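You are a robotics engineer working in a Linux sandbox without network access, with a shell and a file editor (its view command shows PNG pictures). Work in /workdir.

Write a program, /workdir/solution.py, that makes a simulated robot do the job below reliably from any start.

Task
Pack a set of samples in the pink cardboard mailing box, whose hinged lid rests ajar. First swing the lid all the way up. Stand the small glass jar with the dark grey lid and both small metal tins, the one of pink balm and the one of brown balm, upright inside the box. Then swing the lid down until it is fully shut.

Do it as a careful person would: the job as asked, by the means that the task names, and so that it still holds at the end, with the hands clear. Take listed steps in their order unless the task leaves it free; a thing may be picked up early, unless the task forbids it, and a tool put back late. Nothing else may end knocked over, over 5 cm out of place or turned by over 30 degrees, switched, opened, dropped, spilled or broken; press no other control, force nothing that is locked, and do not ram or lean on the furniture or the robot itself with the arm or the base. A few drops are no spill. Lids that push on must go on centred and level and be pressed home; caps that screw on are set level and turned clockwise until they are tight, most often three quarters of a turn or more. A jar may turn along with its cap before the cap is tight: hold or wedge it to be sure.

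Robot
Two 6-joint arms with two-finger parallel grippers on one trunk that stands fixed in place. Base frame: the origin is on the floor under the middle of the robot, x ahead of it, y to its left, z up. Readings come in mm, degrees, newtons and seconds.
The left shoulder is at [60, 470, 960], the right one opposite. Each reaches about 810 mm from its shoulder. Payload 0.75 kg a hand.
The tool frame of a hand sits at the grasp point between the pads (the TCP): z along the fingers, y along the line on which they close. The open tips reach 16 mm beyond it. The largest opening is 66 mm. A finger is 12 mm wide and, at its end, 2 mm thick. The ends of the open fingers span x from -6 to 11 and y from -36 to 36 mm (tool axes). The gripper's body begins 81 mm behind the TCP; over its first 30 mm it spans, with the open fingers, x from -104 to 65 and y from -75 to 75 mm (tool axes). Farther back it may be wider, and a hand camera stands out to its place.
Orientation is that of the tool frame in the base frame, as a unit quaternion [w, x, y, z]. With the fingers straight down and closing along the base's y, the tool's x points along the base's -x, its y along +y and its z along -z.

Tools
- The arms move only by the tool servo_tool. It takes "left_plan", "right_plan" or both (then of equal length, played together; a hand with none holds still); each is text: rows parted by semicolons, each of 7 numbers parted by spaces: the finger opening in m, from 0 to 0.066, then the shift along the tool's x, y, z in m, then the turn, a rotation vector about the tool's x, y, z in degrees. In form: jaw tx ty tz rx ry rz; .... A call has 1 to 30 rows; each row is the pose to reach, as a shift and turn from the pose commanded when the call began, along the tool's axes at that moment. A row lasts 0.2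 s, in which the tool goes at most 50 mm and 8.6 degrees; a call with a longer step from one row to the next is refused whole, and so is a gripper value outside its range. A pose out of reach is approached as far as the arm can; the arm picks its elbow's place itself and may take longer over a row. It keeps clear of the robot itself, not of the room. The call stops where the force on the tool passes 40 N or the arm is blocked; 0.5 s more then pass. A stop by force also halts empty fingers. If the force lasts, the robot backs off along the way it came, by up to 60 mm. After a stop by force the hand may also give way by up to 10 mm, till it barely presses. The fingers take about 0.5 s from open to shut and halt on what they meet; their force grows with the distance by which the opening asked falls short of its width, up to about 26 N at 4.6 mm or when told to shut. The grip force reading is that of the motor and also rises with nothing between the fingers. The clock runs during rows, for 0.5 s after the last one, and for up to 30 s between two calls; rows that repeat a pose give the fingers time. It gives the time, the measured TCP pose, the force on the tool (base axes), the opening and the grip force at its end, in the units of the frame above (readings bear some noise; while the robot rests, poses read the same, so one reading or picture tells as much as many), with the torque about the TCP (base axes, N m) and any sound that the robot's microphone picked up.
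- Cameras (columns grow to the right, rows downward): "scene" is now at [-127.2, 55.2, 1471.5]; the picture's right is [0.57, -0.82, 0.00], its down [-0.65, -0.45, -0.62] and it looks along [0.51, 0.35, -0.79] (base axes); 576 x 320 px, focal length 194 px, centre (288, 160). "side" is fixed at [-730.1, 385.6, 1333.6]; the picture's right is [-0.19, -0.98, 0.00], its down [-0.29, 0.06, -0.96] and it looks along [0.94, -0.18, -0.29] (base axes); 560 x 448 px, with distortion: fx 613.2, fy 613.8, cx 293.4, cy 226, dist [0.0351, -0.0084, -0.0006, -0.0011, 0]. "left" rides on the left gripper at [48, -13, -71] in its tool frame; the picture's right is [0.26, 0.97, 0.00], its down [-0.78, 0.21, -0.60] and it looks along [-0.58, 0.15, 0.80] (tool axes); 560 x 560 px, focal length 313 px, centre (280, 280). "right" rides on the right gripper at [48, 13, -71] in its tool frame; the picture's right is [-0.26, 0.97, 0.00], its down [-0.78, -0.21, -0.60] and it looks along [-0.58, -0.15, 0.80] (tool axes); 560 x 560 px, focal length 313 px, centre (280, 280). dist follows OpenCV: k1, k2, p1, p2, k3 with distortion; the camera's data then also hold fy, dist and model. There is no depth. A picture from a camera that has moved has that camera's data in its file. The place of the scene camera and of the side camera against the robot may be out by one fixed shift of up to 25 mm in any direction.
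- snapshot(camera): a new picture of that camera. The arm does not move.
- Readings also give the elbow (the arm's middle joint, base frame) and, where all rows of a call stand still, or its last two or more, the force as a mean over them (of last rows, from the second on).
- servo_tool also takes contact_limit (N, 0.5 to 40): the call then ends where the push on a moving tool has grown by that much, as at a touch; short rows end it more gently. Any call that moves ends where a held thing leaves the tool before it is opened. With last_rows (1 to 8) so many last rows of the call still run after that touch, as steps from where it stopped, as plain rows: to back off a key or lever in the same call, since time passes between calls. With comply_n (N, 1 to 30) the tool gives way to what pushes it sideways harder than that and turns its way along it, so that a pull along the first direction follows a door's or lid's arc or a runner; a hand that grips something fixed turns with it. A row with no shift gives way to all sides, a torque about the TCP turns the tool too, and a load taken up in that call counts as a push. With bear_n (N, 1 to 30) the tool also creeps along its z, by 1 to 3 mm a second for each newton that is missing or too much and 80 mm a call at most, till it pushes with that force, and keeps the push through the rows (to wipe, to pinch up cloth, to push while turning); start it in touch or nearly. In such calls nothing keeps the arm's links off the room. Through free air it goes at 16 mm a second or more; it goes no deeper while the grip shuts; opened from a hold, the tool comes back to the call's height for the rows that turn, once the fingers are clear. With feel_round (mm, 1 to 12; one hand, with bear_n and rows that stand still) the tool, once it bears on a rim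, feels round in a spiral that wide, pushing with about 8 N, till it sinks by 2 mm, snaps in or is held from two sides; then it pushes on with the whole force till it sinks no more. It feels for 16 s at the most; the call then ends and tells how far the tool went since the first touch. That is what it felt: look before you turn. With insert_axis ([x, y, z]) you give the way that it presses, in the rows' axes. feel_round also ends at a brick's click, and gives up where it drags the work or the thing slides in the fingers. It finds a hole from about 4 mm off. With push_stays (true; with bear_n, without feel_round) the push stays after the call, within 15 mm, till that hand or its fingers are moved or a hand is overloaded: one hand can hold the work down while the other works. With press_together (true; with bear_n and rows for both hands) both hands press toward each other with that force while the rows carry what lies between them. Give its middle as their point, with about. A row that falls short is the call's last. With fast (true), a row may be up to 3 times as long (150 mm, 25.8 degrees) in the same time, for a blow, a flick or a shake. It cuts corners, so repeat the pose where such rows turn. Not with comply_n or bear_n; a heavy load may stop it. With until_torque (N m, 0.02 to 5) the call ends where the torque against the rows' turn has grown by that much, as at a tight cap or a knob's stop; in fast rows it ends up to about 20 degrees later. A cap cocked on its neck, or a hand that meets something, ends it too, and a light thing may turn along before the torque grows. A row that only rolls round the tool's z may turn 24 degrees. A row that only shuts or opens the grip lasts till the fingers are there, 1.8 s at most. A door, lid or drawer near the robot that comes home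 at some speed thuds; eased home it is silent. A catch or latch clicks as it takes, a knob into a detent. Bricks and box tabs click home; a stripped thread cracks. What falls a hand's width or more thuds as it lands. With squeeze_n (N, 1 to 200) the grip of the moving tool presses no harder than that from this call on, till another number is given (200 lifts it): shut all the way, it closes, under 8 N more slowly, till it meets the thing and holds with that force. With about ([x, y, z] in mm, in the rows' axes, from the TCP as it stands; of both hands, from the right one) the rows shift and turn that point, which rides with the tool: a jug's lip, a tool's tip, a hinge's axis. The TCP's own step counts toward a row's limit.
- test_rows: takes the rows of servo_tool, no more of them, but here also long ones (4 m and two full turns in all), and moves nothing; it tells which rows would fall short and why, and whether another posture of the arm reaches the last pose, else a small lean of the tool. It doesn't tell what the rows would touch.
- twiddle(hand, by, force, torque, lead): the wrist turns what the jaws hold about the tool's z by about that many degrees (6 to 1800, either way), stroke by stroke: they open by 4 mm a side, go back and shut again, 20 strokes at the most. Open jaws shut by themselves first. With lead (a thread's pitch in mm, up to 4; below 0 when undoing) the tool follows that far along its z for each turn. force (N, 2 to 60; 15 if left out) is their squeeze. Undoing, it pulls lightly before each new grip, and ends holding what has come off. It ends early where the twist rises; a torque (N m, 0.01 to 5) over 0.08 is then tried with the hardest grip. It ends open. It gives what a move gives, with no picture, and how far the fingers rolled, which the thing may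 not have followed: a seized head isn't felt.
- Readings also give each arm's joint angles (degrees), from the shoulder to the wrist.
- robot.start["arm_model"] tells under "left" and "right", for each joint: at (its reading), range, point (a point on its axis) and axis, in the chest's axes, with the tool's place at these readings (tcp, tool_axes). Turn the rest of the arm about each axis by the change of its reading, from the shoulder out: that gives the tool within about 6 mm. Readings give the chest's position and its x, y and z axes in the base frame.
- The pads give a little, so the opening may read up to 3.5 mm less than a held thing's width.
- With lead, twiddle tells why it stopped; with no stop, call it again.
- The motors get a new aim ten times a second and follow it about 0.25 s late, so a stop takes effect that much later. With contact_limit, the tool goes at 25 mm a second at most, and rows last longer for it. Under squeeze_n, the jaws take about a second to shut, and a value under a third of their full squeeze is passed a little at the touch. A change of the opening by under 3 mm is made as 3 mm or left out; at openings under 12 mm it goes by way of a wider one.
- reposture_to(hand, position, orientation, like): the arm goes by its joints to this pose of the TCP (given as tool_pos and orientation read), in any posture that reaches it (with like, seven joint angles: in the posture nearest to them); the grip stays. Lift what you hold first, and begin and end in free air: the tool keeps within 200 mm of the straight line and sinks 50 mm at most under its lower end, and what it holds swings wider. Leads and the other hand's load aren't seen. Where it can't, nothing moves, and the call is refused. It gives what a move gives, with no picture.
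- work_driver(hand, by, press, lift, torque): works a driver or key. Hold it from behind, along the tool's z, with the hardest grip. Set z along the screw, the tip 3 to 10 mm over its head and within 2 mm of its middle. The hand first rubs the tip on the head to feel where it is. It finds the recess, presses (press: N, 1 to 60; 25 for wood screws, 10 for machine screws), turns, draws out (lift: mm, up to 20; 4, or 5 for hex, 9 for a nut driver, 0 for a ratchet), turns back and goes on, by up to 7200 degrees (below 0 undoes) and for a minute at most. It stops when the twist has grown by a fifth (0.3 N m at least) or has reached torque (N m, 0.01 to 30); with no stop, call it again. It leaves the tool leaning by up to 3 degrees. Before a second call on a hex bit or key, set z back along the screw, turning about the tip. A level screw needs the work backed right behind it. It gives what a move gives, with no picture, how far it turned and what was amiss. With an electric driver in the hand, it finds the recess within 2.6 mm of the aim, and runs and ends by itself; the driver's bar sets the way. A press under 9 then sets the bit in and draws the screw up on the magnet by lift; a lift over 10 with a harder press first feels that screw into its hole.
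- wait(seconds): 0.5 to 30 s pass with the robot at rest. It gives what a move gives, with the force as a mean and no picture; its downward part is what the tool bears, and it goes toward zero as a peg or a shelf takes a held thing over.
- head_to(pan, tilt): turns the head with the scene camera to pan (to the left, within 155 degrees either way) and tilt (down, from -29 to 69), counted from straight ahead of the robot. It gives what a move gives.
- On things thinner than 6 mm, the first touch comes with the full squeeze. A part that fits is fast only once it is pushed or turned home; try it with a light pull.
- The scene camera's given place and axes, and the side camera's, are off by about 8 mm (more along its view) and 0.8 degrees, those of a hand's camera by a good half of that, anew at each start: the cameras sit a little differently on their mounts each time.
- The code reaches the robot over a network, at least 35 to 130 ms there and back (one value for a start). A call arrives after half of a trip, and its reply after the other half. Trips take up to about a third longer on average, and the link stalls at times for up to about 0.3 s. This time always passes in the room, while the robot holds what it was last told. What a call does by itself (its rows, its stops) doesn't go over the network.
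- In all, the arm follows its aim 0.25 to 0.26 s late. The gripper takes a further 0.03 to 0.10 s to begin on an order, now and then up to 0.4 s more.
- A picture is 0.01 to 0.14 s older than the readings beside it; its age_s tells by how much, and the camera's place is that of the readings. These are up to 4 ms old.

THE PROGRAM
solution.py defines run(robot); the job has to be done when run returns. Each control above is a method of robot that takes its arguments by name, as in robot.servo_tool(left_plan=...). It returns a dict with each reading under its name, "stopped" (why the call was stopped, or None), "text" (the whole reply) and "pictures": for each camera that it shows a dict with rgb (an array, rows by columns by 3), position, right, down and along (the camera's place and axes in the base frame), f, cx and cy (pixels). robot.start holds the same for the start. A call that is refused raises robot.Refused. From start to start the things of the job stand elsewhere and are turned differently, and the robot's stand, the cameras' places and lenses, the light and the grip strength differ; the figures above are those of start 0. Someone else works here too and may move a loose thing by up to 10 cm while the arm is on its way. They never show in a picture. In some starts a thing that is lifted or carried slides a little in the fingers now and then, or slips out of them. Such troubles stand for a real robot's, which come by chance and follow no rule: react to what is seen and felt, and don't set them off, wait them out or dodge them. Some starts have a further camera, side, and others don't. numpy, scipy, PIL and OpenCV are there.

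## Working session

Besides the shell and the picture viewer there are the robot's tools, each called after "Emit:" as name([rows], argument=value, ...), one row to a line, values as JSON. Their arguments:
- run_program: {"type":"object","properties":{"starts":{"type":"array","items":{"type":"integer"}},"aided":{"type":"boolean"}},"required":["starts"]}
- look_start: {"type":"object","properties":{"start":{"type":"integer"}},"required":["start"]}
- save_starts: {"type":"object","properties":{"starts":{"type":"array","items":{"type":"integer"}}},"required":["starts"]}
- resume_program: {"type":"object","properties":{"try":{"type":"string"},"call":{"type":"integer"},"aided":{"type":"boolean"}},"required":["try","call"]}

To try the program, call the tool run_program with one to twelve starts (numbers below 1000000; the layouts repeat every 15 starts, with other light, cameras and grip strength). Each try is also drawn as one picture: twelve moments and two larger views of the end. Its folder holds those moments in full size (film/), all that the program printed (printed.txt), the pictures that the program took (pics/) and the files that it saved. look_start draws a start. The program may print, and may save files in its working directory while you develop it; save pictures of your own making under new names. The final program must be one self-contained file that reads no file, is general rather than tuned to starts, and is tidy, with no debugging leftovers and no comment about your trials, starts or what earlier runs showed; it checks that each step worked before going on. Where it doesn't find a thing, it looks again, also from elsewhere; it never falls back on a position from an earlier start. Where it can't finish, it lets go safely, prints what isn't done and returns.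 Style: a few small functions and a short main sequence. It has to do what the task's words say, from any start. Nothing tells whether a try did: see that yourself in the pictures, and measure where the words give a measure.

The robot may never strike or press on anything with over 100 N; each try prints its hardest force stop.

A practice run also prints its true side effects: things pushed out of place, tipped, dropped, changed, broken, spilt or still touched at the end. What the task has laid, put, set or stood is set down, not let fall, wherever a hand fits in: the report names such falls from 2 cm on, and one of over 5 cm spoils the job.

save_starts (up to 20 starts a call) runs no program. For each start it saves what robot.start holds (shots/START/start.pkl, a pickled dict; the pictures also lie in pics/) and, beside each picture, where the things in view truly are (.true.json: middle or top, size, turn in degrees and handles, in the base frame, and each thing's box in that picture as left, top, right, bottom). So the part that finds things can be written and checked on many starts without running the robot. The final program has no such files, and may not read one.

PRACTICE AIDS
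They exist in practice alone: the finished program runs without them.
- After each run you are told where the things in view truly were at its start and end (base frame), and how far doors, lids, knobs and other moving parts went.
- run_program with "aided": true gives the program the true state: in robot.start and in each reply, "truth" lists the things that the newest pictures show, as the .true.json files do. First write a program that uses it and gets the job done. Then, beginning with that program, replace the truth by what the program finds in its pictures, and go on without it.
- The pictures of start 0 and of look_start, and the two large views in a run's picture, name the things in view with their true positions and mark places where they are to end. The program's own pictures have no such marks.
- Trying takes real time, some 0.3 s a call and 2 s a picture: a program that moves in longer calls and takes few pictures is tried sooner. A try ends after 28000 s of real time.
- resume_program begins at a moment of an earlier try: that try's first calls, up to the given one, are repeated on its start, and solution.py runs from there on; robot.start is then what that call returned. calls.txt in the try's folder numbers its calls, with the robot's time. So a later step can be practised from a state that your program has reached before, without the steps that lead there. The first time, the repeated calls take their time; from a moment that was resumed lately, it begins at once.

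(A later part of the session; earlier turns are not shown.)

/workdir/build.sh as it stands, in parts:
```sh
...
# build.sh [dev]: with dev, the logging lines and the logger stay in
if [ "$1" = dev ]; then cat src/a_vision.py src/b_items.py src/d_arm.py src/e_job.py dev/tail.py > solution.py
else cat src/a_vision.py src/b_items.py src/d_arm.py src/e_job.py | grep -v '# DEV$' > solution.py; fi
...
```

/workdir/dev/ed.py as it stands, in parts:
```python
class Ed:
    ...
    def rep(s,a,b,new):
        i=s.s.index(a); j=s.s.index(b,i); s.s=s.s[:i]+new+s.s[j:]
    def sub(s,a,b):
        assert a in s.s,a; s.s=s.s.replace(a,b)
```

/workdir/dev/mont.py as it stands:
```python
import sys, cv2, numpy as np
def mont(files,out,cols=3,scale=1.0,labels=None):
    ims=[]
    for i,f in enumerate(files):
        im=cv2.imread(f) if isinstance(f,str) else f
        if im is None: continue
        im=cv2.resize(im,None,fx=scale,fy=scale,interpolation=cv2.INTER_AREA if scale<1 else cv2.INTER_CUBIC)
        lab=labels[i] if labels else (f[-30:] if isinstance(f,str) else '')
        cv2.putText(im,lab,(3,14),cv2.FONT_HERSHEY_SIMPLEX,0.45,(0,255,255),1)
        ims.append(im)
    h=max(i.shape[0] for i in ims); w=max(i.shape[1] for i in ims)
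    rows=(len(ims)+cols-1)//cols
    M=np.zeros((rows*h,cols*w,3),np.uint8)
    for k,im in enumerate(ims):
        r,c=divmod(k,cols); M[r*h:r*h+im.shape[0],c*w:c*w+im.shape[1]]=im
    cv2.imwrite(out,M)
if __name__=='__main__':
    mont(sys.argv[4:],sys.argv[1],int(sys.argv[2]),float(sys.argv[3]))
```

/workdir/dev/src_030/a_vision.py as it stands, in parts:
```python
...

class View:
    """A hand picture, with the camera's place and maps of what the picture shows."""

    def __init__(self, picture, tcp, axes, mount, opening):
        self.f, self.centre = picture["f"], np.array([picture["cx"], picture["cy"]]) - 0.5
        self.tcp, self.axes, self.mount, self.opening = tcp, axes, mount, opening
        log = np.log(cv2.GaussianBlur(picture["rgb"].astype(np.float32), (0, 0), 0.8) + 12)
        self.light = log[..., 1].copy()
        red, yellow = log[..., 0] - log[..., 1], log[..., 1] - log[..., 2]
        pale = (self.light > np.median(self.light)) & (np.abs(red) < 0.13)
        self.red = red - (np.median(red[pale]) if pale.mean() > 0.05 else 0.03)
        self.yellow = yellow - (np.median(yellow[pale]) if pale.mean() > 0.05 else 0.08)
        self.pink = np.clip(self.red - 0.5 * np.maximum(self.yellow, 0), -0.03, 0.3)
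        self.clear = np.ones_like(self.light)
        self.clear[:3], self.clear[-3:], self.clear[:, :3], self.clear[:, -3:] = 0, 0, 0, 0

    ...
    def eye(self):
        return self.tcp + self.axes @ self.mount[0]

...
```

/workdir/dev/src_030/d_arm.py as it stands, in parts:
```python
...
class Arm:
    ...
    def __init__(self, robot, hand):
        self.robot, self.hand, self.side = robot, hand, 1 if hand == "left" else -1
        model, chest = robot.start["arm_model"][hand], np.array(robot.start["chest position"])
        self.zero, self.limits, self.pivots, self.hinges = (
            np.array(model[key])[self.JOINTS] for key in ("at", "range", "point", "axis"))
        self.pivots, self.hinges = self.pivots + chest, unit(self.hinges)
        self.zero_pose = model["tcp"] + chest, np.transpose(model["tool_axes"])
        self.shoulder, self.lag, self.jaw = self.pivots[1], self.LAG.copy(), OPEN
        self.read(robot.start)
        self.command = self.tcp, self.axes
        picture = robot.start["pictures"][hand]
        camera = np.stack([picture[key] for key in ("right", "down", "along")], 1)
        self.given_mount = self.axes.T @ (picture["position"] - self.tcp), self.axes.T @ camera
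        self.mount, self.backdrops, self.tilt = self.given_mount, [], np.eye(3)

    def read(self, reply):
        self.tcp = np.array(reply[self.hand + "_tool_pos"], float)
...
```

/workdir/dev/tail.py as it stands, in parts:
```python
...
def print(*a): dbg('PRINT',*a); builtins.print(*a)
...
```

View /workdir/dev/m1.png

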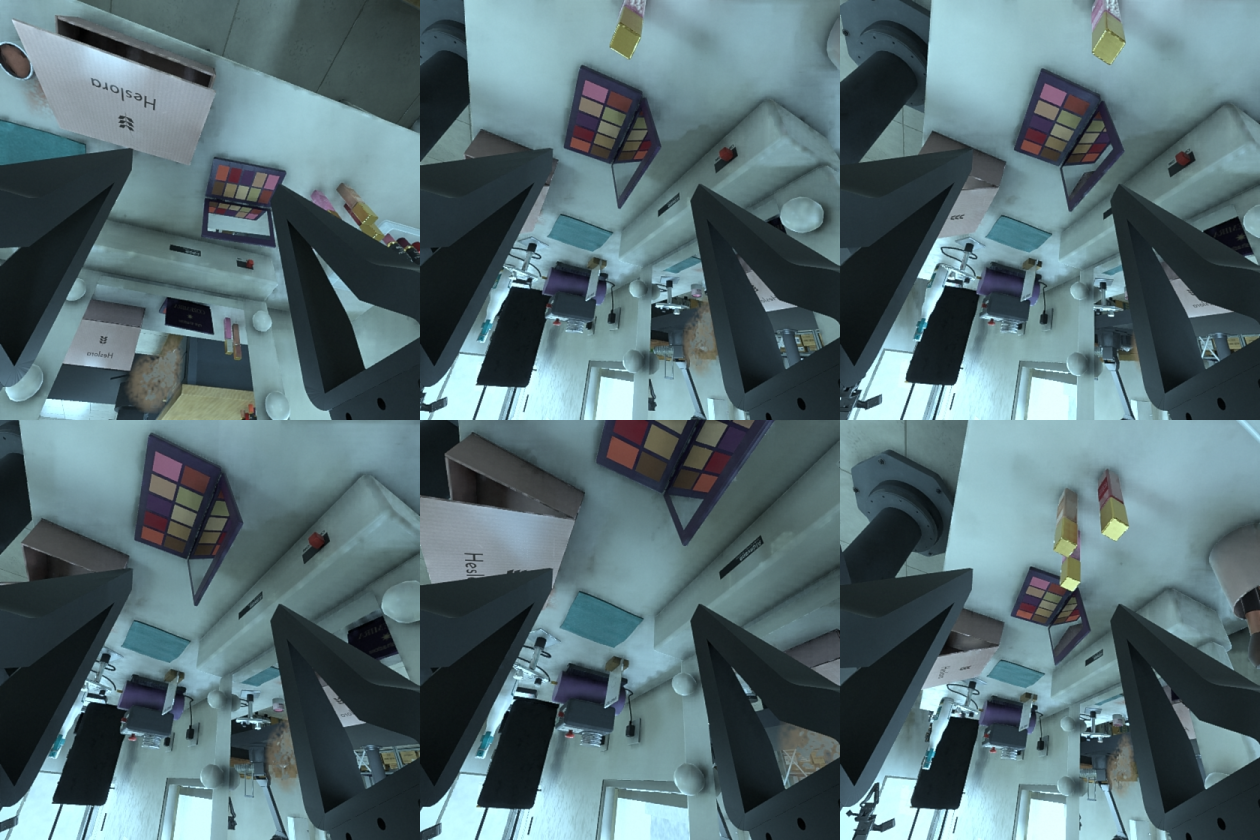

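```bash
cd /workdir && cat > dev/t_cast.py <<'EOF'
import cv2,glob,numpy as np,sys
np.set_printoptions(suppress=True,linewidth=200,precision=2)
def chroma(f):
    rgb=cv2.imread(f)[...,::-1]; log=np.log(cv2.GaussianBlur(rgb.astype(np.float32),(0,0),0.8)+12)[::4,::4]
    L=log[...,1]; return L,log[...,0]-L,L-log[...,2]
def med(f):
    L,r,y=chroma(f); b=L>np.median(L); pale=b&(abs(r)<0.13)
    return np.median(r[b]),np.median(y[b]),np.median(r[pale]) if pale.mean()>.05 else np.nan,pale.mean()
seen={}
for d in sorted(glob.glob('runs/*_start*'))+sorted(glob.glob('shots/*')):
    n=d.split('start')[-1].split('/')[-1]
    fs=sorted(glob.glob(d+'/pics/*_left.png'))
    if len(fs)>len(seen.get(n,[])): seen[n]=fs
rows=[]
for n,fs in seen.items():
    m=np.array([med(f) for f in fs[::max(1,len(fs)//25)]]); rr=glob.glob(fs[0].replace('left','right'))
    rows.append((np.median(m[:,0]),n,len(fs),m[0,:2],np.percentile(m[:,0],[0,25,75,100]),np.percentile(m[:,1],[0,50,100]),np.array(med(rr[0])[:2]) if rr else None))
for r in sorted(rows,key=lambda r:r[0]): print('%.2f'%r[0],*r[1:])
EOF
python dev/t_cast.py
```

```text
-0.22 328 11 [-0.22 -0.04] [-0.23 -0.22 -0.22 -0.22] [-0.04 -0.04 -0.03] [0.01 0.08]
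-0.02 302 47 [-0.02  0.07] [-0.03 -0.03 -0.02 -0.  ] [0.05 0.06 0.07] [0.05 0.14]
-0.02 218 79 [-0.02  0.06] [-0.02 -0.02 -0.02 -0.01] [0.04 0.05 0.07] [0.02 0.09]
-0.00 326 94 [0.01 0.03] [-0.   -0.    0.    0.02] [0.   0.01 0.05] [0.02 0.02]
0.00 124 59 [0.   0.05] [-0.   -0.    0.    0.01] [0.04 0.05 0.08] [-0.01  0.03]
0.00 211 200 [0.02 0.06] [-0.    0.    0.01  0.02] [0.02 0.02 0.06] [0.05 0.1 ]
0.02 321 66 [0.03 0.08] [0.02 0.02 0.02 0.05] [0.07 0.07 0.11] [0.03 0.12]
0.02 228 109 [0.03 0.07] [0.02 0.02 0.02 0.09] [0.06 0.07 0.08] [0.01 0.08]
0.02 0 51 [0.03 0.08] [0.02 0.02 0.03 0.17] [0.06 0.07 0.09] [0.05 0.11]
0.02 316 72 [0.03 0.07] [0.02 0.02 0.03 0.05] [0.03 0.04 0.08] [0.01 0.08]
0.03 304 90 [0.03 0.04] [0.02 0.03 0.03 0.06] [0.03 0.05 0.08] [0.08 0.07]
0.03 216 64 [0.04 0.05] [0.03 0.03 0.04 0.05] [0.01 0.03 0.06] [0.04 0.03]
0.04 18 1 [0.04 0.11] [0.04 0.04 0.04 0.04] [0.11 0.11 0.11] [0.02 0.08]
0.04 108 86 [0.04 0.06] [0.04 0.04 0.04 0.06] [0.06 0.06 0.07] [0.03 0.07]
0.04 223 64 [0.04 0.14] [0.03 0.04 0.04 0.05] [0.13 0.13 0.14] [0.04 0.15]
0.04 318 67 [0.04 0.14] [0.04 0.04 0.04 0.06] [0.13 0.14 0.15] [0.06 0.14]
0.04 127 67 [0.04 0.06] [0.03 0.04 0.04 0.06] [0.04 0.05 0.07] [0.02 0.08]
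0.04 320 65 [0.05 0.08] [0.04 0.04 0.05 0.06] [0.07 0.08 0.09] [0.05 0.12]
0.04 129 59 [0.05 0.07] [0.04 0.04 0.05 0.06] [0.03 0.04 0.08] [0.03 0.07]
0.04 135 79 [0.04 0.09] [0.04 0.04 0.05 0.06] [0.08 0.09 0.1 ] [0.02 0.12]
0.04 215 52 [0.05 0.09] [0.04 0.04 0.05 0.06] [0.08 0.09 0.11] [0.07 0.12]
0.04 15 1 [0.04 0.11] [0.04 0.04 0.04 0.04] [0.11 0.11 0.11] [0.01 0.1 ]
0.05 13 104 [0.05 0.09] [0.04 0.04 0.05 0.19] [0.09 0.09 0.11] [0.04 0.1 ]
0.05 16 1 [0.05 0.12] [0.05 0.05 0.05 0.05] [0.12 0.12 0.12] [0.05 0.15]
0.05 9 50 [0.05 0.11] [0.04 0.04 0.05 0.06] [0.08 0.09 0.12] [0.03 0.11]
0.05 324 72 [0.05 0.05] [0.04 0.04 0.05 0.07] [0.02 0.03 0.06] [0.04 0.07]
0.05 319 58 [0.05 0.1 ] [0.04 0.05 0.05 0.05] [0.09 0.1  0.12] [0.08 0.12]
0.05 3 164 [0.04 0.11] [0.04 0.05 0.05 0.06] [0.11 0.12 0.13] [0.04 0.16]
0.05 122 60 [0.04 0.11] [0.04 0.05 0.05 0.08] [0.1  0.11 0.12] [-0.02  0.08]
0.05 322 93 [0.05 0.11] [0.05 0.05 0.05 0.06] [0.1  0.11 0.13] [0.02 0.12]
0.05 5 53 [0.06 0.1 ] [0.05 0.05 0.05 0.08] [0.06 0.07 0.1 ] [0.06 0.12]
0.05 327 51 [0.05 0.1 ] [0.05 0.05 0.06 0.06] [0.09 0.1  0.11] [0.05 0.13]
0.05 112 81 [0.06 0.08] [0.05 0.05 0.06 0.07] [0.05 0.06 0.1 ] [0.05 0.1 ]
0.06 134 69 [0.07 0.05] [0.06 0.06 0.06 0.07] [0.03 0.05 0.08] [0.06 0.08]
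0.06 1 66 [0.06 0.1 ] [0.06 0.06 0.06 0.07] [0.1  0.1  0.11] [0.11 0.15]
0.06 213 79 [0.07 0.09] [0.06 0.06 0.07 0.09] [0.08 0.09 0.13] [0.09 0.1 ]
0.07 2 74 [0.08 0.18] [0.06 0.06 0.07 0.08] [0.16 0.16 0.18] [0.02 0.15]
0.07 8 79 [0.07 0.11] [0.06 0.07 0.07 0.09] [0.1  0.11 0.12] [0.12 0.14]
0.07 12 88 [0.08 0.1 ] [0.07 0.07 0.07 0.09] [0.08 0.09 0.12] [0.02 0.09]
0.07 305 51 [0.07 0.12] [0.06 0.07 0.07 0.09] [0.12 0.12 0.12] [0.07 0.13]
0.07 221 52 [0.07 0.14] [0.06 0.06 0.07 0.09] [0.12 0.13 0.14] [0.05 0.13]
0.07 11 85 [0.07 0.13] [0.07 0.07 0.08 0.24] [0.1  0.13 0.13] [0.06 0.13]
0.08 19 59 [0.08 0.13] [0.07 0.07 0.08 0.1 ] [0.13 0.13 0.14] [0.02 0.1 ]
0.08 315 64 [0.08 0.14] [0.07 0.07 0.08 0.08] [0.13 0.13 0.14] [0.09 0.17]
0.08 4 166 [0.08 0.15] [0.07 0.07 0.08 0.24] [0.14 0.15 0.16] [0.05 0.16]
0.08 120 67 [0.09 0.12] [0.08 0.08 0.09 0.1 ] [0.11 0.12 0.13] [0.09 0.15]
0.09 17 1 [0.09 0.14] [0.09 0.09 0.09 0.09] [0.14 0.14 0.14] [0.09 0.13]
0.09 329 51 [0.09 0.16] [0.08 0.08 0.09 0.1 ] [0.16 0.16 0.17] [0.07 0.17]
0.09 7 112 [0.09 0.15] [0.08 0.09 0.09 0.23] [0.14 0.15 0.15] [0.09 0.13]
0.09 14 53 [0.09 0.14] [0.09 0.09 0.09 0.1 ] [0.13 0.14 0.14] [0.02 0.11]
0.10 111 80 [0.09 0.14] [0.09 0.1  0.1  0.1 ] [0.12 0.14 0.14] [0.08 0.15]
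0.10 317 48 [0.1  0.17] [0.09 0.09 0.1  0.13] [0.16 0.16 0.18] [0.12 0.17]
0.10 232 106 [0.1  0.17] [0.09 0.1  0.1  0.1 ] [0.15 0.16 0.17] [0.07 0.15]
0.10 222 61 [0.11 0.17] [0.1  0.1  0.1  0.11] [0.16 0.17 0.18] [0.06 0.16]
0.11 323 62 [0.11 0.22] [0.1  0.11 0.11 0.13] [0.21 0.21 0.22] [0.04 0.17]
0.11 6 122 [0.12 0.15] [0.1  0.11 0.11 0.13] [0.15 0.15 0.15] [0.06 0.13]
```

Emit:
save_starts(starts=[1005,1006,1007,1008,1009,1010,1011,1012,1013,1014,1016,1017,1018,1019,1020,1021,1022,1023,1024,1025])

```text
shots/1005: start.pkl, pics/000_scene.true.json, pics/000_right.true.json, pics/000_left.true.json, pics/000_side.true.json
shots/1006: start.pkl, pics/000_scene.true.json, pics/000_right.true.json, pics/000_left.true.json, pics/000_side.true.json
shots/1007: start.pkl, pics/000_scene.true.json, pics/000_right.true.json, pics/000_left.true.json, pics/000_side.true.json
shots/1008: start.pkl, pics/000_scene.true.json, pics/000_right.true.json, pics/000_left.true.json, pics/000_side.true.json
shots/1009: start.pkl, pics/000_scene.true.json, pics/000_right.true.json, pics/000_left.true.json, pics/000_side.true.json
shots/1010: start.pkl, pics/000_scene.true.json, pics/000_right.true.json, pics/000_left.true.json, pics/000_side.true.json
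shots/1011: start.pkl, pics/000_scene.true.json, pics/000_right.true.json, pics/000_left.true.json, pics/000_side.true.json
shots/1012: start.pkl, pics/000_scene.true.json, pics/000_right.true.json, pics/000_left.true.json, pics/000_side.true.json
shots/1013: start.pkl, pics/000_scene.true.json, pics/000_right.true.json, pics/000_left.true.json, pics/000_side.true.json
shots/1014: start.pkl, pics/000_scene.true.json, pics/000_right.true.json, pics/000_left.true.json, pics/000_side.true.json
shots/1016: start.pkl, pics/000_scene.true.json, pics/000_right.true.json, pics/000_left.true.json, pics/000_side.true.json
shots/1017: start.pkl, pics/000_scene.true.json, pics/000_right.true.json, pics/000_left.true.json, pics/000_side.true.json
shots/1018: start.pkl, pics/000_scene.true.json, pics/000_right.true.json, pics/000_left.true.json, pics/000_side.true.json
shots/1019: start.pkl, pics/000_scene.true.json, pics/000_right.true.json, pics/000_left.true.json, pics/000_side.true.json
shots/1020: start.pkl, pics/000_scene.true.json, pics/000_right.true.json, pics/000_left.true.json, pics/000_side.true.json
shots/1021: start.pkl, pics/000_scene.true.json, pics/000_right.true.json, pics/000_left.true.json, pics/000_side.true.json
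shots/1022: start.pkl, pics/000_scene.true.json, pics/000_right.true.json, pics/000_left.true.json, pics/000_side.true.json
shots/1023: start.pkl, pics/000_scene.true.json, pics/000_right.true.json, pics/000_left.true.json, pics/000_side.true.json
shots/1024: start.pkl, pics/000_scene.true.json, pics/000_right.true.json, pics/000_left.true.json, pics/000_side.true.json
shots/1025: start.pkl, pics/000_scene.true.json, pics/000_right.true.json, pics/000_left.true.json, pics/000_side.true.json
```

Emit:
save_starts(starts=[1026,1027,1028,1029,1031,1032,1033,1034,1035,1036,1037,1038,1039,1040,1041,1042,1043,1044,1046,1047])

```text
shots/1026: start.pkl, pics/000_scene.true.json, pics/000_right.true.json, pics/000_left.true.json, pics/000_side.true.json
shots/1027: start.pkl, pics/000_scene.true.json, pics/000_right.true.json, pics/000_left.true.json, pics/000_side.true.json
shots/1028: start.pkl, pics/000_scene.true.json, pics/000_right.true.json, pics/000_left.true.json, pics/000_side.true.json
shots/1029: start.pkl, pics/000_scene.true.json, pics/000_right.true.json, pics/000_left.true.json, pics/000_side.true.json
shots/1031: start.pkl, pics/000_scene.true.json, pics/000_right.true.json, pics/000_left.true.json, pics/000_side.true.json
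shots/1032: start.pkl, pics/000_scene.true.json, pics/000_right.true.json, pics/000_left.true.json, pics/000_side.true.json
shots/1033: start.pkl, pics/000_scene.true.json, pics/000_right.true.json, pics/000_left.true.json, pics/000_side.true.json
shots/1034: start.pkl, pics/000_scene.true.json, pics/000_right.true.json, pics/000_left.true.json, pics/000_side.true.json
shots/1035: start.pkl, pics/000_scene.true.json, pics/000_right.true.json, pics/000_left.true.json, pics/000_side.true.json
shots/1036: start.pkl, pics/000_scene.true.json, pics/000_right.true.json, pics/000_left.true.json, pics/000_side.true.json
shots/1037: start.pkl, pics/000_scene.true.json, pics/000_right.true.json, pics/000_left.true.json, pics/000_side.true.json
shots/1038: start.pkl, pics/000_scene.true.json, pics/000_right.true.json, pics/000_left.true.json, pics/000_side.true.json
shots/1039: start.pkl, pics/000_scene.true.json, pics/000_right.true.json, pics/000_left.true.json, pics/000_side.true.json
shots/1040: start.pkl, pics/000_scene.true.json, pics/000_right.true.json, pics/000_left.true.json, pics/000_side.true.json
shots/1041: start.pkl, pics/000_scene.true.json, pics/000_right.true.json, pics/000_left.true.json, pics/000_side.true.json
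shots/1042: start.pkl, pics/000_scene.true.json, pics/000_right.true.json, pics/000_left.true.json, pics/000_side.true.json
shots/1043: start.pkl, pics/000_scene.true.json, pics/000_right.true.json, pics/000_left.true.json, pics/000_side.true.json
shots/1044: start.pkl, pics/000_scene.true.json, pics/000_right.true.json, pics/000_left.true.json, pics/000_side.true.json
shots/1046: start.pkl, pics/000_scene.true.json, pics/000_right.true.json, pics/000_left.true.json, pics/000_side.true.json
shots/1047: start.pkl, pics/000_scene.true.json, pics/000_right.true.json, pics/000_left.true.json, pics/000_side.true.json
```

Emit:
save_starts(starts=[1048,1049,1050,1051,1052,1053,1054,1055,1056,1057,1058,1059,1061,1062,1063,1064,1065,1066,1067,1068])

```text
shots/1048: start.pkl, pics/000_scene.true.json, pics/000_right.true.json, pics/000_left.true.json, pics/000_side.true.json
shots/1049: start.pkl, pics/000_scene.true.json, pics/000_right.true.json, pics/000_left.true.json, pics/000_side.true.json
shots/1050: start.pkl, pics/000_scene.true.json, pics/000_right.true.json, pics/000_left.true.json, pics/000_side.true.json
shots/1051: start.pkl, pics/000_scene.true.json, pics/000_right.true.json, pics/000_left.true.json, pics/000_side.true.json
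shots/1052: start.pkl, pics/000_scene.true.json, pics/000_right.true.json, pics/000_left.true.json, pics/000_side.true.json
shots/1053: start.pkl, pics/000_scene.true.json, pics/000_right.true.json, pics/000_left.true.json, pics/000_side.true.json
shots/1054: start.pkl, pics/000_scene.true.json, pics/000_right.true.json, pics/000_left.true.json, pics/000_side.true.json
shots/1055: start.pkl, pics/000_scene.true.json, pics/000_right.true.json, pics/000_left.true.json, pics/000_side.true.json
shots/1056: start.pkl, pics/000_scene.true.json, pics/000_right.true.json, pics/000_left.true.json, pics/000_side.true.json
shots/1057: start.pkl, pics/000_scene.true.json, pics/000_right.true.json, pics/000_left.true.json, pics/000_side.true.json
shots/1058: start.pkl, pics/000_scene.true.json, pics/000_right.true.json, pics/000_left.true.json, pics/000_side.true.json
shots/1059: start.pkl, pics/000_scene.true.json, pics/000_right.true.json, pics/000_left.true.json, pics/000_side.true.json
shots/1061: start.pkl, pics/000_scene.true.json, pics/000_right.true.json, pics/000_left.true.json, pics/000_side.true.json
shots/1062: start.pkl, pics/000_scene.true.json, pics/000_right.true.json, pics/000_left.true.json, pics/000_side.true.json
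shots/1063: start.pkl, pics/000_scene.true.json, pics/000_right.true.json, pics/000_left.true.json, pics/000_side.true.json
shots/1064: start.pkl, pics/000_scene.true.json, pics/000_right.true.json, pics/000_left.true.json, pics/000_side.true.json
shots/1065: start.pkl, pics/000_scene.true.json, pics/000_right.true.json, pics/000_left.true.json, pics/000_side.true.json
shots/1066: start.pkl, pics/000_scene.true.json, pics/000_right.true.json, pics/000_left.true.json, pics/000_side.true.json
shots/1067: start.pkl, pics/000_scene.true.json, pics/000_right.true.json, pics/000_left.true.json, pics/000_side.true.json
shots/1068: start.pkl, pics/000_scene.true.json, pics/000_right.true.json, pics/000_left.true.json, pics/000_side.true.json
```

Emit:
save_starts(starts=[1069,1070,1071,1072,1073,1074,1076,1077,1078,1079,1080,1081,1082,1083,1084,1085,1086,1087,1088,1089])

```text
shots/1069: start.pkl, pics/000_scene.true.json, pics/000_right.true.json, pics/000_left.true.json, pics/000_side.true.json
shots/1070: start.pkl, pics/000_scene.true.json, pics/000_right.true.json, pics/000_left.true.json, pics/000_side.true.json
shots/1071: start.pkl, pics/000_scene.true.json, pics/000_right.true.json, pics/000_left.true.json, pics/000_side.true.json
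shots/1072: start.pkl, pics/000_scene.true.json, pics/000_right.true.json, pics/000_left.true.json, pics/000_side.true.json
shots/1073: start.pkl, pics/000_scene.true.json, pics/000_right.true.json, pics/000_left.true.json, pics/000_side.true.json
shots/1074: start.pkl, pics/000_scene.true.json, pics/000_right.true.json, pics/000_left.true.json, pics/000_side.true.json
shots/1076: start.pkl, pics/000_scene.true.json, pics/000_right.true.json, pics/000_left.true.json, pics/000_side.true.json
shots/1077: start.pkl, pics/000_scene.true.json, pics/000_right.true.json, pics/000_left.true.json, pics/000_side.true.json
shots/1078: start.pkl, pics/000_scene.true.json, pics/000_right.true.json, pics/000_left.true.json, pics/000_side.true.json
shots/1079: start.pkl, pics/000_scene.true.json, pics/000_right.true.json, pics/000_left.true.json, pics/000_side.true.json
shots/1080: start.pkl, pics/000_scene.true.json, pics/000_right.true.json, pics/000_left.true.json, pics/000_side.true.json
shots/1081: start.pkl, pics/000_scene.true.json, pics/000_right.true.json, pics/000_left.true.json, pics/000_side.true.json
shots/1082: start.pkl, pics/000_scene.true.json, pics/000_right.true.json, pics/000_left.true.json, pics/000_side.true.json
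shots/1083: start.pkl, pics/000_scene.true.json, pics/000_right.true.json, pics/000_left.true.json, pics/000_side.true.json
shots/1084: start.pkl, pics/000_scene.true.json, pics/000_right.true.json, pics/000_left.true.json, pics/000_side.true.json
shots/1085: start.pkl, pics/000_scene.true.json, pics/000_right.true.json, pics/000_left.true.json, pics/000_side.true.json
shots/1086: start.pkl, pics/000_scene.true.json, pics/000_right.true.json, pics/000_left.true.json, pics/000_side.true.json
shots/1087: start.pkl, pics/000_scene.true.json, pics/000_right.true.json, pics/000_left.true.json, pics/000_side.true.json
shots/1088: start.pkl, pics/000_scene.true.json, pics/000_right.true.json, pics/000_left.true.json, pics/000_side.true.json
shots/1089: start.pkl, pics/000_scene.true.json, pics/000_right.true.json, pics/000_left.true.json, pics/000_side.true.json
```

Emit:
save_starts(starts=[1091,1092,1093,1094,1095,1096,1097,1098,1099,1100,1101,1102,1103,1104,1106,1107,1108,1109,1110,328])

```text
shots/1091: start.pkl, pics/000_scene.true.json, pics/000_right.true.json, pics/000_left.true.json, pics/000_side.true.json
shots/1092: start.pkl, pics/000_scene.true.json, pics/000_right.true.json, pics/000_left.true.json, pics/000_side.true.json
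shots/1093: start.pkl, pics/000_scene.true.json, pics/000_right.true.json, pics/000_left.true.json, pics/000_side.true.json
shots/1094: start.pkl, pics/000_scene.true.json, pics/000_right.true.json, pics/000_left.true.json, pics/000_side.true.json
shots/1095: start.pkl, pics/000_scene.true.json, pics/000_right.true.json, pics/000_left.true.json, pics/000_side.true.json
shots/1096: start.pkl, pics/000_scene.true.json, pics/000_right.true.json, pics/000_left.true.json, pics/000_side.true.json
shots/1097: start.pkl, pics/000_scene.true.json, pics/000_right.true.json, pics/000_left.true.json, pics/000_side.true.json
shots/1098: start.pkl, pics/000_scene.true.json, pics/000_right.true.json, pics/000_left.true.json, pics/000_side.true.json
shots/1099: start.pkl, pics/000_scene.true.json, pics/000_right.true.json, pics/000_left.true.json, pics/000_side.true.json
shots/1100: start.pkl, pics/000_scene.true.json, pics/000_right.true.json, pics/000_left.true.json, pics/000_side.true.json
shots/1101: start.pkl, pics/000_scene.true.json, pics/000_right.true.json, pics/000_left.true.json, pics/000_side.true.json
shots/1102: start.pkl, pics/000_scene.true.json, pics/000_right.true.json, pics/000_left.true.json, pics/000_side.true.json
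shots/1103: start.pkl, pics/000_scene.true.json, pics/000_right.true.json, pics/000_left.true.json, pics/000_side.true.json
shots/1104: start.pkl, pics/000_scene.true.json, pics/000_right.true.json, pics/000_left.true.json, pics/000_side.true.json
shots/1106: start.pkl, pics/000_scene.true.json, pics/000_right.true.json, pics/000_left.true.json, pics/000_side.true.json
shots/1107: start.pkl, pics/000_scene.true.json, pics/000_right.true.json, pics/000_left.true.json, pics/000_side.true.json
shots/1108: start.pkl, pics/000_scene.true.json, pics/000_right.true.json, pics/000_left.true.json, pics/000_side.true.json
shots/1109: start.pkl, pics/000_scene.true.json, pics/000_right.true.json, pics/000_left.true.json, pics/000_side.true.json
shots/1110: start.pkl, pics/000_scene.true.json, pics/000_right.true.json, pics/000_left.true.json, pics/000_side.true.json
shots/328: start.pkl, pics/000_scene.true.json, pics/000_right.true.json, pics/000_left.true.json, pics/000_side.true.json
```

```bash
cd /workdir; cat > dev/t_cams.py <<'EOF'
import cv2,glob,numpy as np,sys,pickle
np.set_printoptions(suppress=True,linewidth=200,precision=2)
def stats(f):
    rgb=cv2.imread(f)[...,::-1].astype(np.float32); log=np.log(cv2.GaussianBlur(rgb,(0,0),0.8)+12)
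    L=log[...,1]; r=log[...,0]-L; y=L-log[...,2]; b=(L>np.median(L))&(rgb.max(2)<250)
    g=rgb.mean(2); n=g-cv2.GaussianBlur(g,(0,0),1.0)
    e1=np.hypot(*np.gradient(cv2.GaussianBlur(g,(0,0),0.7))); e2=np.hypot(*np.gradient(cv2.GaussianBlur(g,(0,0),2.5))); top=e2>np.percentile(e2,99)
    return np.median(r[b]),np.median(y[b]),np.median(g),np.percentile(g,5),np.percentile(g,90),(rgb.max(2)>=254).mean(),np.median(abs(n))*1.48,np.percentile(e1[top],80)/np.percentile(e2[top],80),np.percentile(np.hypot(r-np.median(r[b]),y-np.median(y[b])),98)
names='red yellow median p5 p90 clipped noise sharp sat'.split()
S={}
for d in sorted(glob.glob('shots/*'))+sorted(glob.glob('runs/*_start*')):
    n=int(d.split('start')[-1].split('/')[-1])
    for c in ('left','right','scene','side'):
        f=f'{d}/pics/000_{c}.png'
        if (n,c) not in S and glob.glob(f): S[n,c]=stats(f)
pickle.dump(S,open('dev/cams.pkl','wb'))
for c in ('left','right','scene','side'):
    K=[k for k in S if k[1]==c]; M=np.array([S[k] for k in K]); print(c,len(K))
    for i,nm in enumerate(names):
        o=np.argsort(M[:,i]); print('  %-8s'%nm,'med %.2f'%np.median(M[:,i]),'lo',['%d:%.2f'%(K[j][0],M[j,i]) for j in o[:4]],'hi',['%d:%.2f'%(K[j][0],M[j,i]) for j in o[::-1][:4]]) if c in('left','right') or i<2 else 0
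EOF
python dev/t_cams.py | tr -d "'"
```

```text
left 155
  red      med 0.06 lo [328:-0.22, 1063:-0.03, 302:-0.02, 1077:-0.02] hi [1005:0.15, 1082:0.13, 1098:0.13, 1094:0.13]
  yellow   med 0.11 lo [328:-0.04, 1077:0.02, 326:0.03, 1102:0.03] hi [323:0.22, 1027:0.20, 2:0.18, 1050:0.18]
  median   med 85.33 lo [112:54.33, 14:57.33, 221:61.00, 1059:62.33] hi [1034:135.67, 1079:132.67, 1047:116.33, 1009:115.67]
  p5       med 19.00 lo [112:10.00, 1066:11.67, 1049:11.67, 14:12.00] hi [1034:32.67, 1079:32.33, 302:28.00, 1092:28.00]
  p90      med 155.67 lo [14:105.33, 1053:118.33, 1103:120.33, 329:124.67] hi [1079:226.00, 1034:214.67, 1092:214.00, 1047:206.33]
  clipped  med 0.00 lo [1:0.00, 1010:0.00, 1019:0.00, 1018:0.00] hi [1092:0.04, 1034:0.04, 1079:0.04, 1047:0.03]
  noise    med 1.22 lo [1082:0.65, 1012:0.66, 1023:0.70, 1091:0.72] hi [1069:2.25, 1079:2.22, 1061:2.21, 1089:2.15]
  sharp    med 2.33 lo [228:1.83, 1064:1.86, 1010:1.87, 1094:1.88] hi [1034:2.93, 15:2.92, 304:2.88, 9:2.88]
  sat      med 0.33 lo [1012:0.28, 1058:0.28, 324:0.29, 127:0.29] hi [304:0.44, 1077:0.44, 1053:0.43, 134:0.43]
right 155
  red      med 0.05 lo [1008:-0.04, 1096:-0.02, 122:-0.02, 1098:-0.01] hi [1082:0.16, 317:0.12, 8:0.12, 1033:0.11]
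  yellow   med 0.12 lo [1008:0.01, 326:0.02, 1087:0.03, 216:0.03] hi [1027:0.19, 1082:0.18, 323:0.18, 1104:0.18]
  median   med 97.33 lo [315:70.00, 211:73.00, 2:73.33, 1097:74.67] hi [1018:144.33, 8:144.00, 1034:142.67, 1041:137.00]
  p5       med 20.00 lo [319:11.33, 1010:11.67, 315:11.67, 1043:11.67] hi [1018:34.00, 323:33.00, 1070:32.00, 1050:31.67]
  p90      med 154.67 lo [1094:116.67, 1108:120.67, 315:123.67, 318:124.33] hi [323:237.33, 1050:222.00, 1070:208.33, 1081:199.33]
  clipped  med 0.00 lo [1005:0.00, 1007:0.00, 1017:0.00, 1014:0.00] hi [323:0.13, 1082:0.04, 1050:0.04, 122:0.00]
  noise    med 0.97 lo [13:0.52, 4:0.55, 221:0.56, 1084:0.57] hi [1082:2.02, 1083:1.98, 1104:1.97, 7:1.97]
  sharp    med 2.33 lo [1038:1.86, 1066:1.87, 1021:1.89, 127:1.91] hi [122:2.96, 319:2.88, 1097:2.87, 1049:2.87]
  sat      med 0.12 lo [4:0.09, 1084:0.10, 1039:0.11, 1005:0.11] hi [1025:0.38, 1097:0.38, 0:0.38, 2:0.37]
scene 155
  red      med 0.05 lo [1108:-0.06, 211:-0.02, 124:-0.01, 1102:-0.01] hi [1050:0.15, 1082:0.13, 221:0.12, 1022:0.12]
  yellow   med 0.12 lo [1008:0.01, 211:0.01, 1108:0.03, 326:0.04] hi [1050:0.20, 1049:0.19, 1014:0.19, 111:0.18]
side 155
  red      med 0.05 lo [1081:-0.08, 1073:-0.04, 328:-0.04, 9:-0.04] hi [1085:0.15, 1068:0.14, 1069:0.12, 1051:0.12]
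  yellow   med 0.11 lo [211:0.01, 1081:0.02, 1056:0.02, 216:0.03] hi [2:0.19, 1068:0.19, 323:0.18, 1014:0.18]
```

```bash
cd /workdir && python dev/mont.py dev/m1.png 3 0.7 shots/328/pics/000_left.png shots/1005/pics/000_left.png shots/1079/pics/000_left.png; grep -n "View(" -r dev/*.py src/*.py | grep -v sol_ | cut -c1-150; cat dev/t_smoke.py; ls runs/*/log.pkl | wc -l
```

```text
dev/t_box.py:13:            t=time.time(); mount,q=fit_mount(View(pic,p,R,NOM['left'],w)); print('mount',mount[0]-NOM['left'][0],q,time.time()-t)
dev/t_box.py:14:        v=View(pic,p,R,mount,w); hide_fingers(v)
dev/t_box3.py:7:        q=L[i]; v=View(q['pic'],q['tcp'],q['axes'],L[-1]['mount'],q['opening']); hide_fingers(v)
dev/t_close.py:5:    v=View(q['pic'],q['tcp'],q['tilt']@q['axes'],q['mount'],q['opening']); hide_fingers(v); return v
dev/t_find.py:9:        v=View(r['pic'],r['tcp'],r['axes'],m,r['opening']); hide_fingers(v); V.append(v)
dev/t_item.py:14:        vs=[View(r['pictures'][h],*tool_of(r['pictures'][h],h),NOM[h],66) for i,r in enumerate(L) if h in r['pictures'] and (r['rep']
dev/t_item.py:21:        v=View(pic,p,R,mount[h],w); hide_fingers(v)
dev/t_plan.py:9:        v=View(q['pic'],q['tcp'],q['axes'],L[-1]['mount'],q['opening']); hide_fingers(v); V.append(v)
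dev/t_st.py:8:        v=View(r['pic'],r['tcp'],r['axes'],m,r['opening']); hide_fingers(v); V.append(v)
src/d_arm.py:159:        view = View(picture, self.tcp, self.tilt @ self.axes, self.given_mount, self.opening)
import pickle,runpy
g=runpy.run_path('solution.py')
class R: start={}; Refused=Exception
s=g['Spy'](R)
for q in pickle.load(open('runs/008_start7/log.pkl','rb')): s.note(q)
print(len(g['LINES']), g['LINES'][-3:])
70
```

View /workdir/dev/m1.png

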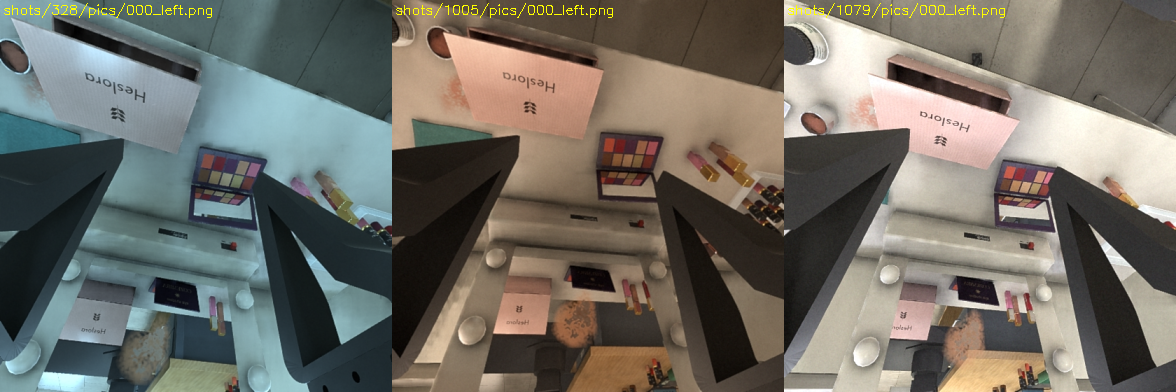

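```bash
cd /workdir && python - <<'EOF'
import sys; sys.path.insert(0,'dev')
from ed import Ed
with Ed('src/a_vision.py') as e:
    e.sub('''class View:
''','''def colour_cast(picture):
    """The usual colour of the picture's brighter half, as a share of its green."""
    rgb = cv2.blur(picture["rgb"].astype(np.float32), (5, 5))[::4, ::4] + 1
    bright = rgb[rgb[..., 1] >= np.median(rgb[..., 1])]
    return np.median(bright / bright[:, 1:2], 0)


class View:
''')
    e.sub("def __init__(self, picture, tcp, axes, mount, opening):","def __init__(self, picture, cast, tcp, axes, mount, opening):")
    e.sub('''cv2.GaussianBlur(picture["rgb"].astype(np.float32), (0, 0), 0.8) + 12)''','''cv2.GaussianBlur(picture["rgb"].astype(np.float32), (0, 0), 0.8) / cast + 12)''')
    e.rep("        pale = (self.light","        self.pink =",'''        pale = (self.light > np.median(self.light)) & (np.abs(red) < 0.08)
        self.red, self.yellow = (hue - (np.median(hue[pale]) if pale.mean() > 0.05 else 0) for hue in (red, yellow))
''')
with Ed('src/d_arm.py') as e:
    e.sub('''        self.mount, self.backdrops, self.tilt = self.given_mount, [], np.eye(3)
''','''        self.mount, self.backdrops, self.tilt = self.given_mount, [], np.eye(3)
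        self.casts = [colour_cast(picture)]
''')
    e.sub('''        view = View(picture, self.tcp, self.tilt @ self.axes, self.given_mount, self.opening)
''','''        self.casts.append(colour_cast(picture))
        view = View(picture, np.median(self.casts, 0), self.tcp, self.tilt @ self.axes, self.given_mount, self.opening)
''')
EOF
./build.sh dev; cp solution.py dev/new.py; cp dev/sol_030.py solution.py; nproc; free -g | head -2; grep -v "^   #.* to \|TRUE" runs/027_start305/dbg.txt | cut -c1-120 | sed -n '1,12p;22,36p'; ls -d runs/0{16,17,18,24,25,27,28}_* | wc -l
```

```text
1078 solution.py
2
               total        used        free      shared  buff/cache   available
Mem:               3           0           3           0           0           3
   #5 look 0
   #7 look 1
box [401.9 332.5 748.2] 1.4 29.1 q0.89 n99 [-0.5  0.6  0. ] ['-23:0.58:1722', '29:0.89:1886', '73:0.36:1686', '99:0.30:1
   #9 look 2
recheck [-3.8 -6.1  0.3] -1.4 q0.76 n102
   #16 look 3
box [396.7 331.9 746.5] 1.8 131.1 q0.96 n139 [-0.2  1.3  0. ] ['8:0.63:1667', '31:0.58:1675', '66:0.53:1735', '131:0.95:
   #18 look 4
box [397.2 331.9 746.1] 2.1 130.6 q0.91 n139 [0. 0. 0.] ['8:0.68:1626', '29:0.64:1638', '65:0.52:1696', '130:0.91:2912',
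packed {}
   #20 look 5
   #22 look 6
plan left glass jar lean 0 room 26 [-0. 56.  3.]
travel inward 0 of 0, height 912
   #42 look 15
pick 140 [ 4.5 -5.  -8.8]
   #44 look 16
pick 68 [1.2 1.  3.7]
   #46 look 17
pick 24 [-0.5  4.9  5.9]
travel inward 11 of 11, height 885
   #51 look 18
recheck [ 2.1 -1.1 -0.9] -0.9 q0.98 n58
   #65 look 19
box [393.  331.6 747.1] 0.2 131.5 q0.94 n137 [-0. -0.  0.] ['9:0.62:1337', '1:0.51:1304', '65:0.54:1419', '131:0.93:2635
packed {'glass jar': array([-4., 56., 54.])}
   #67 look 20
37
```

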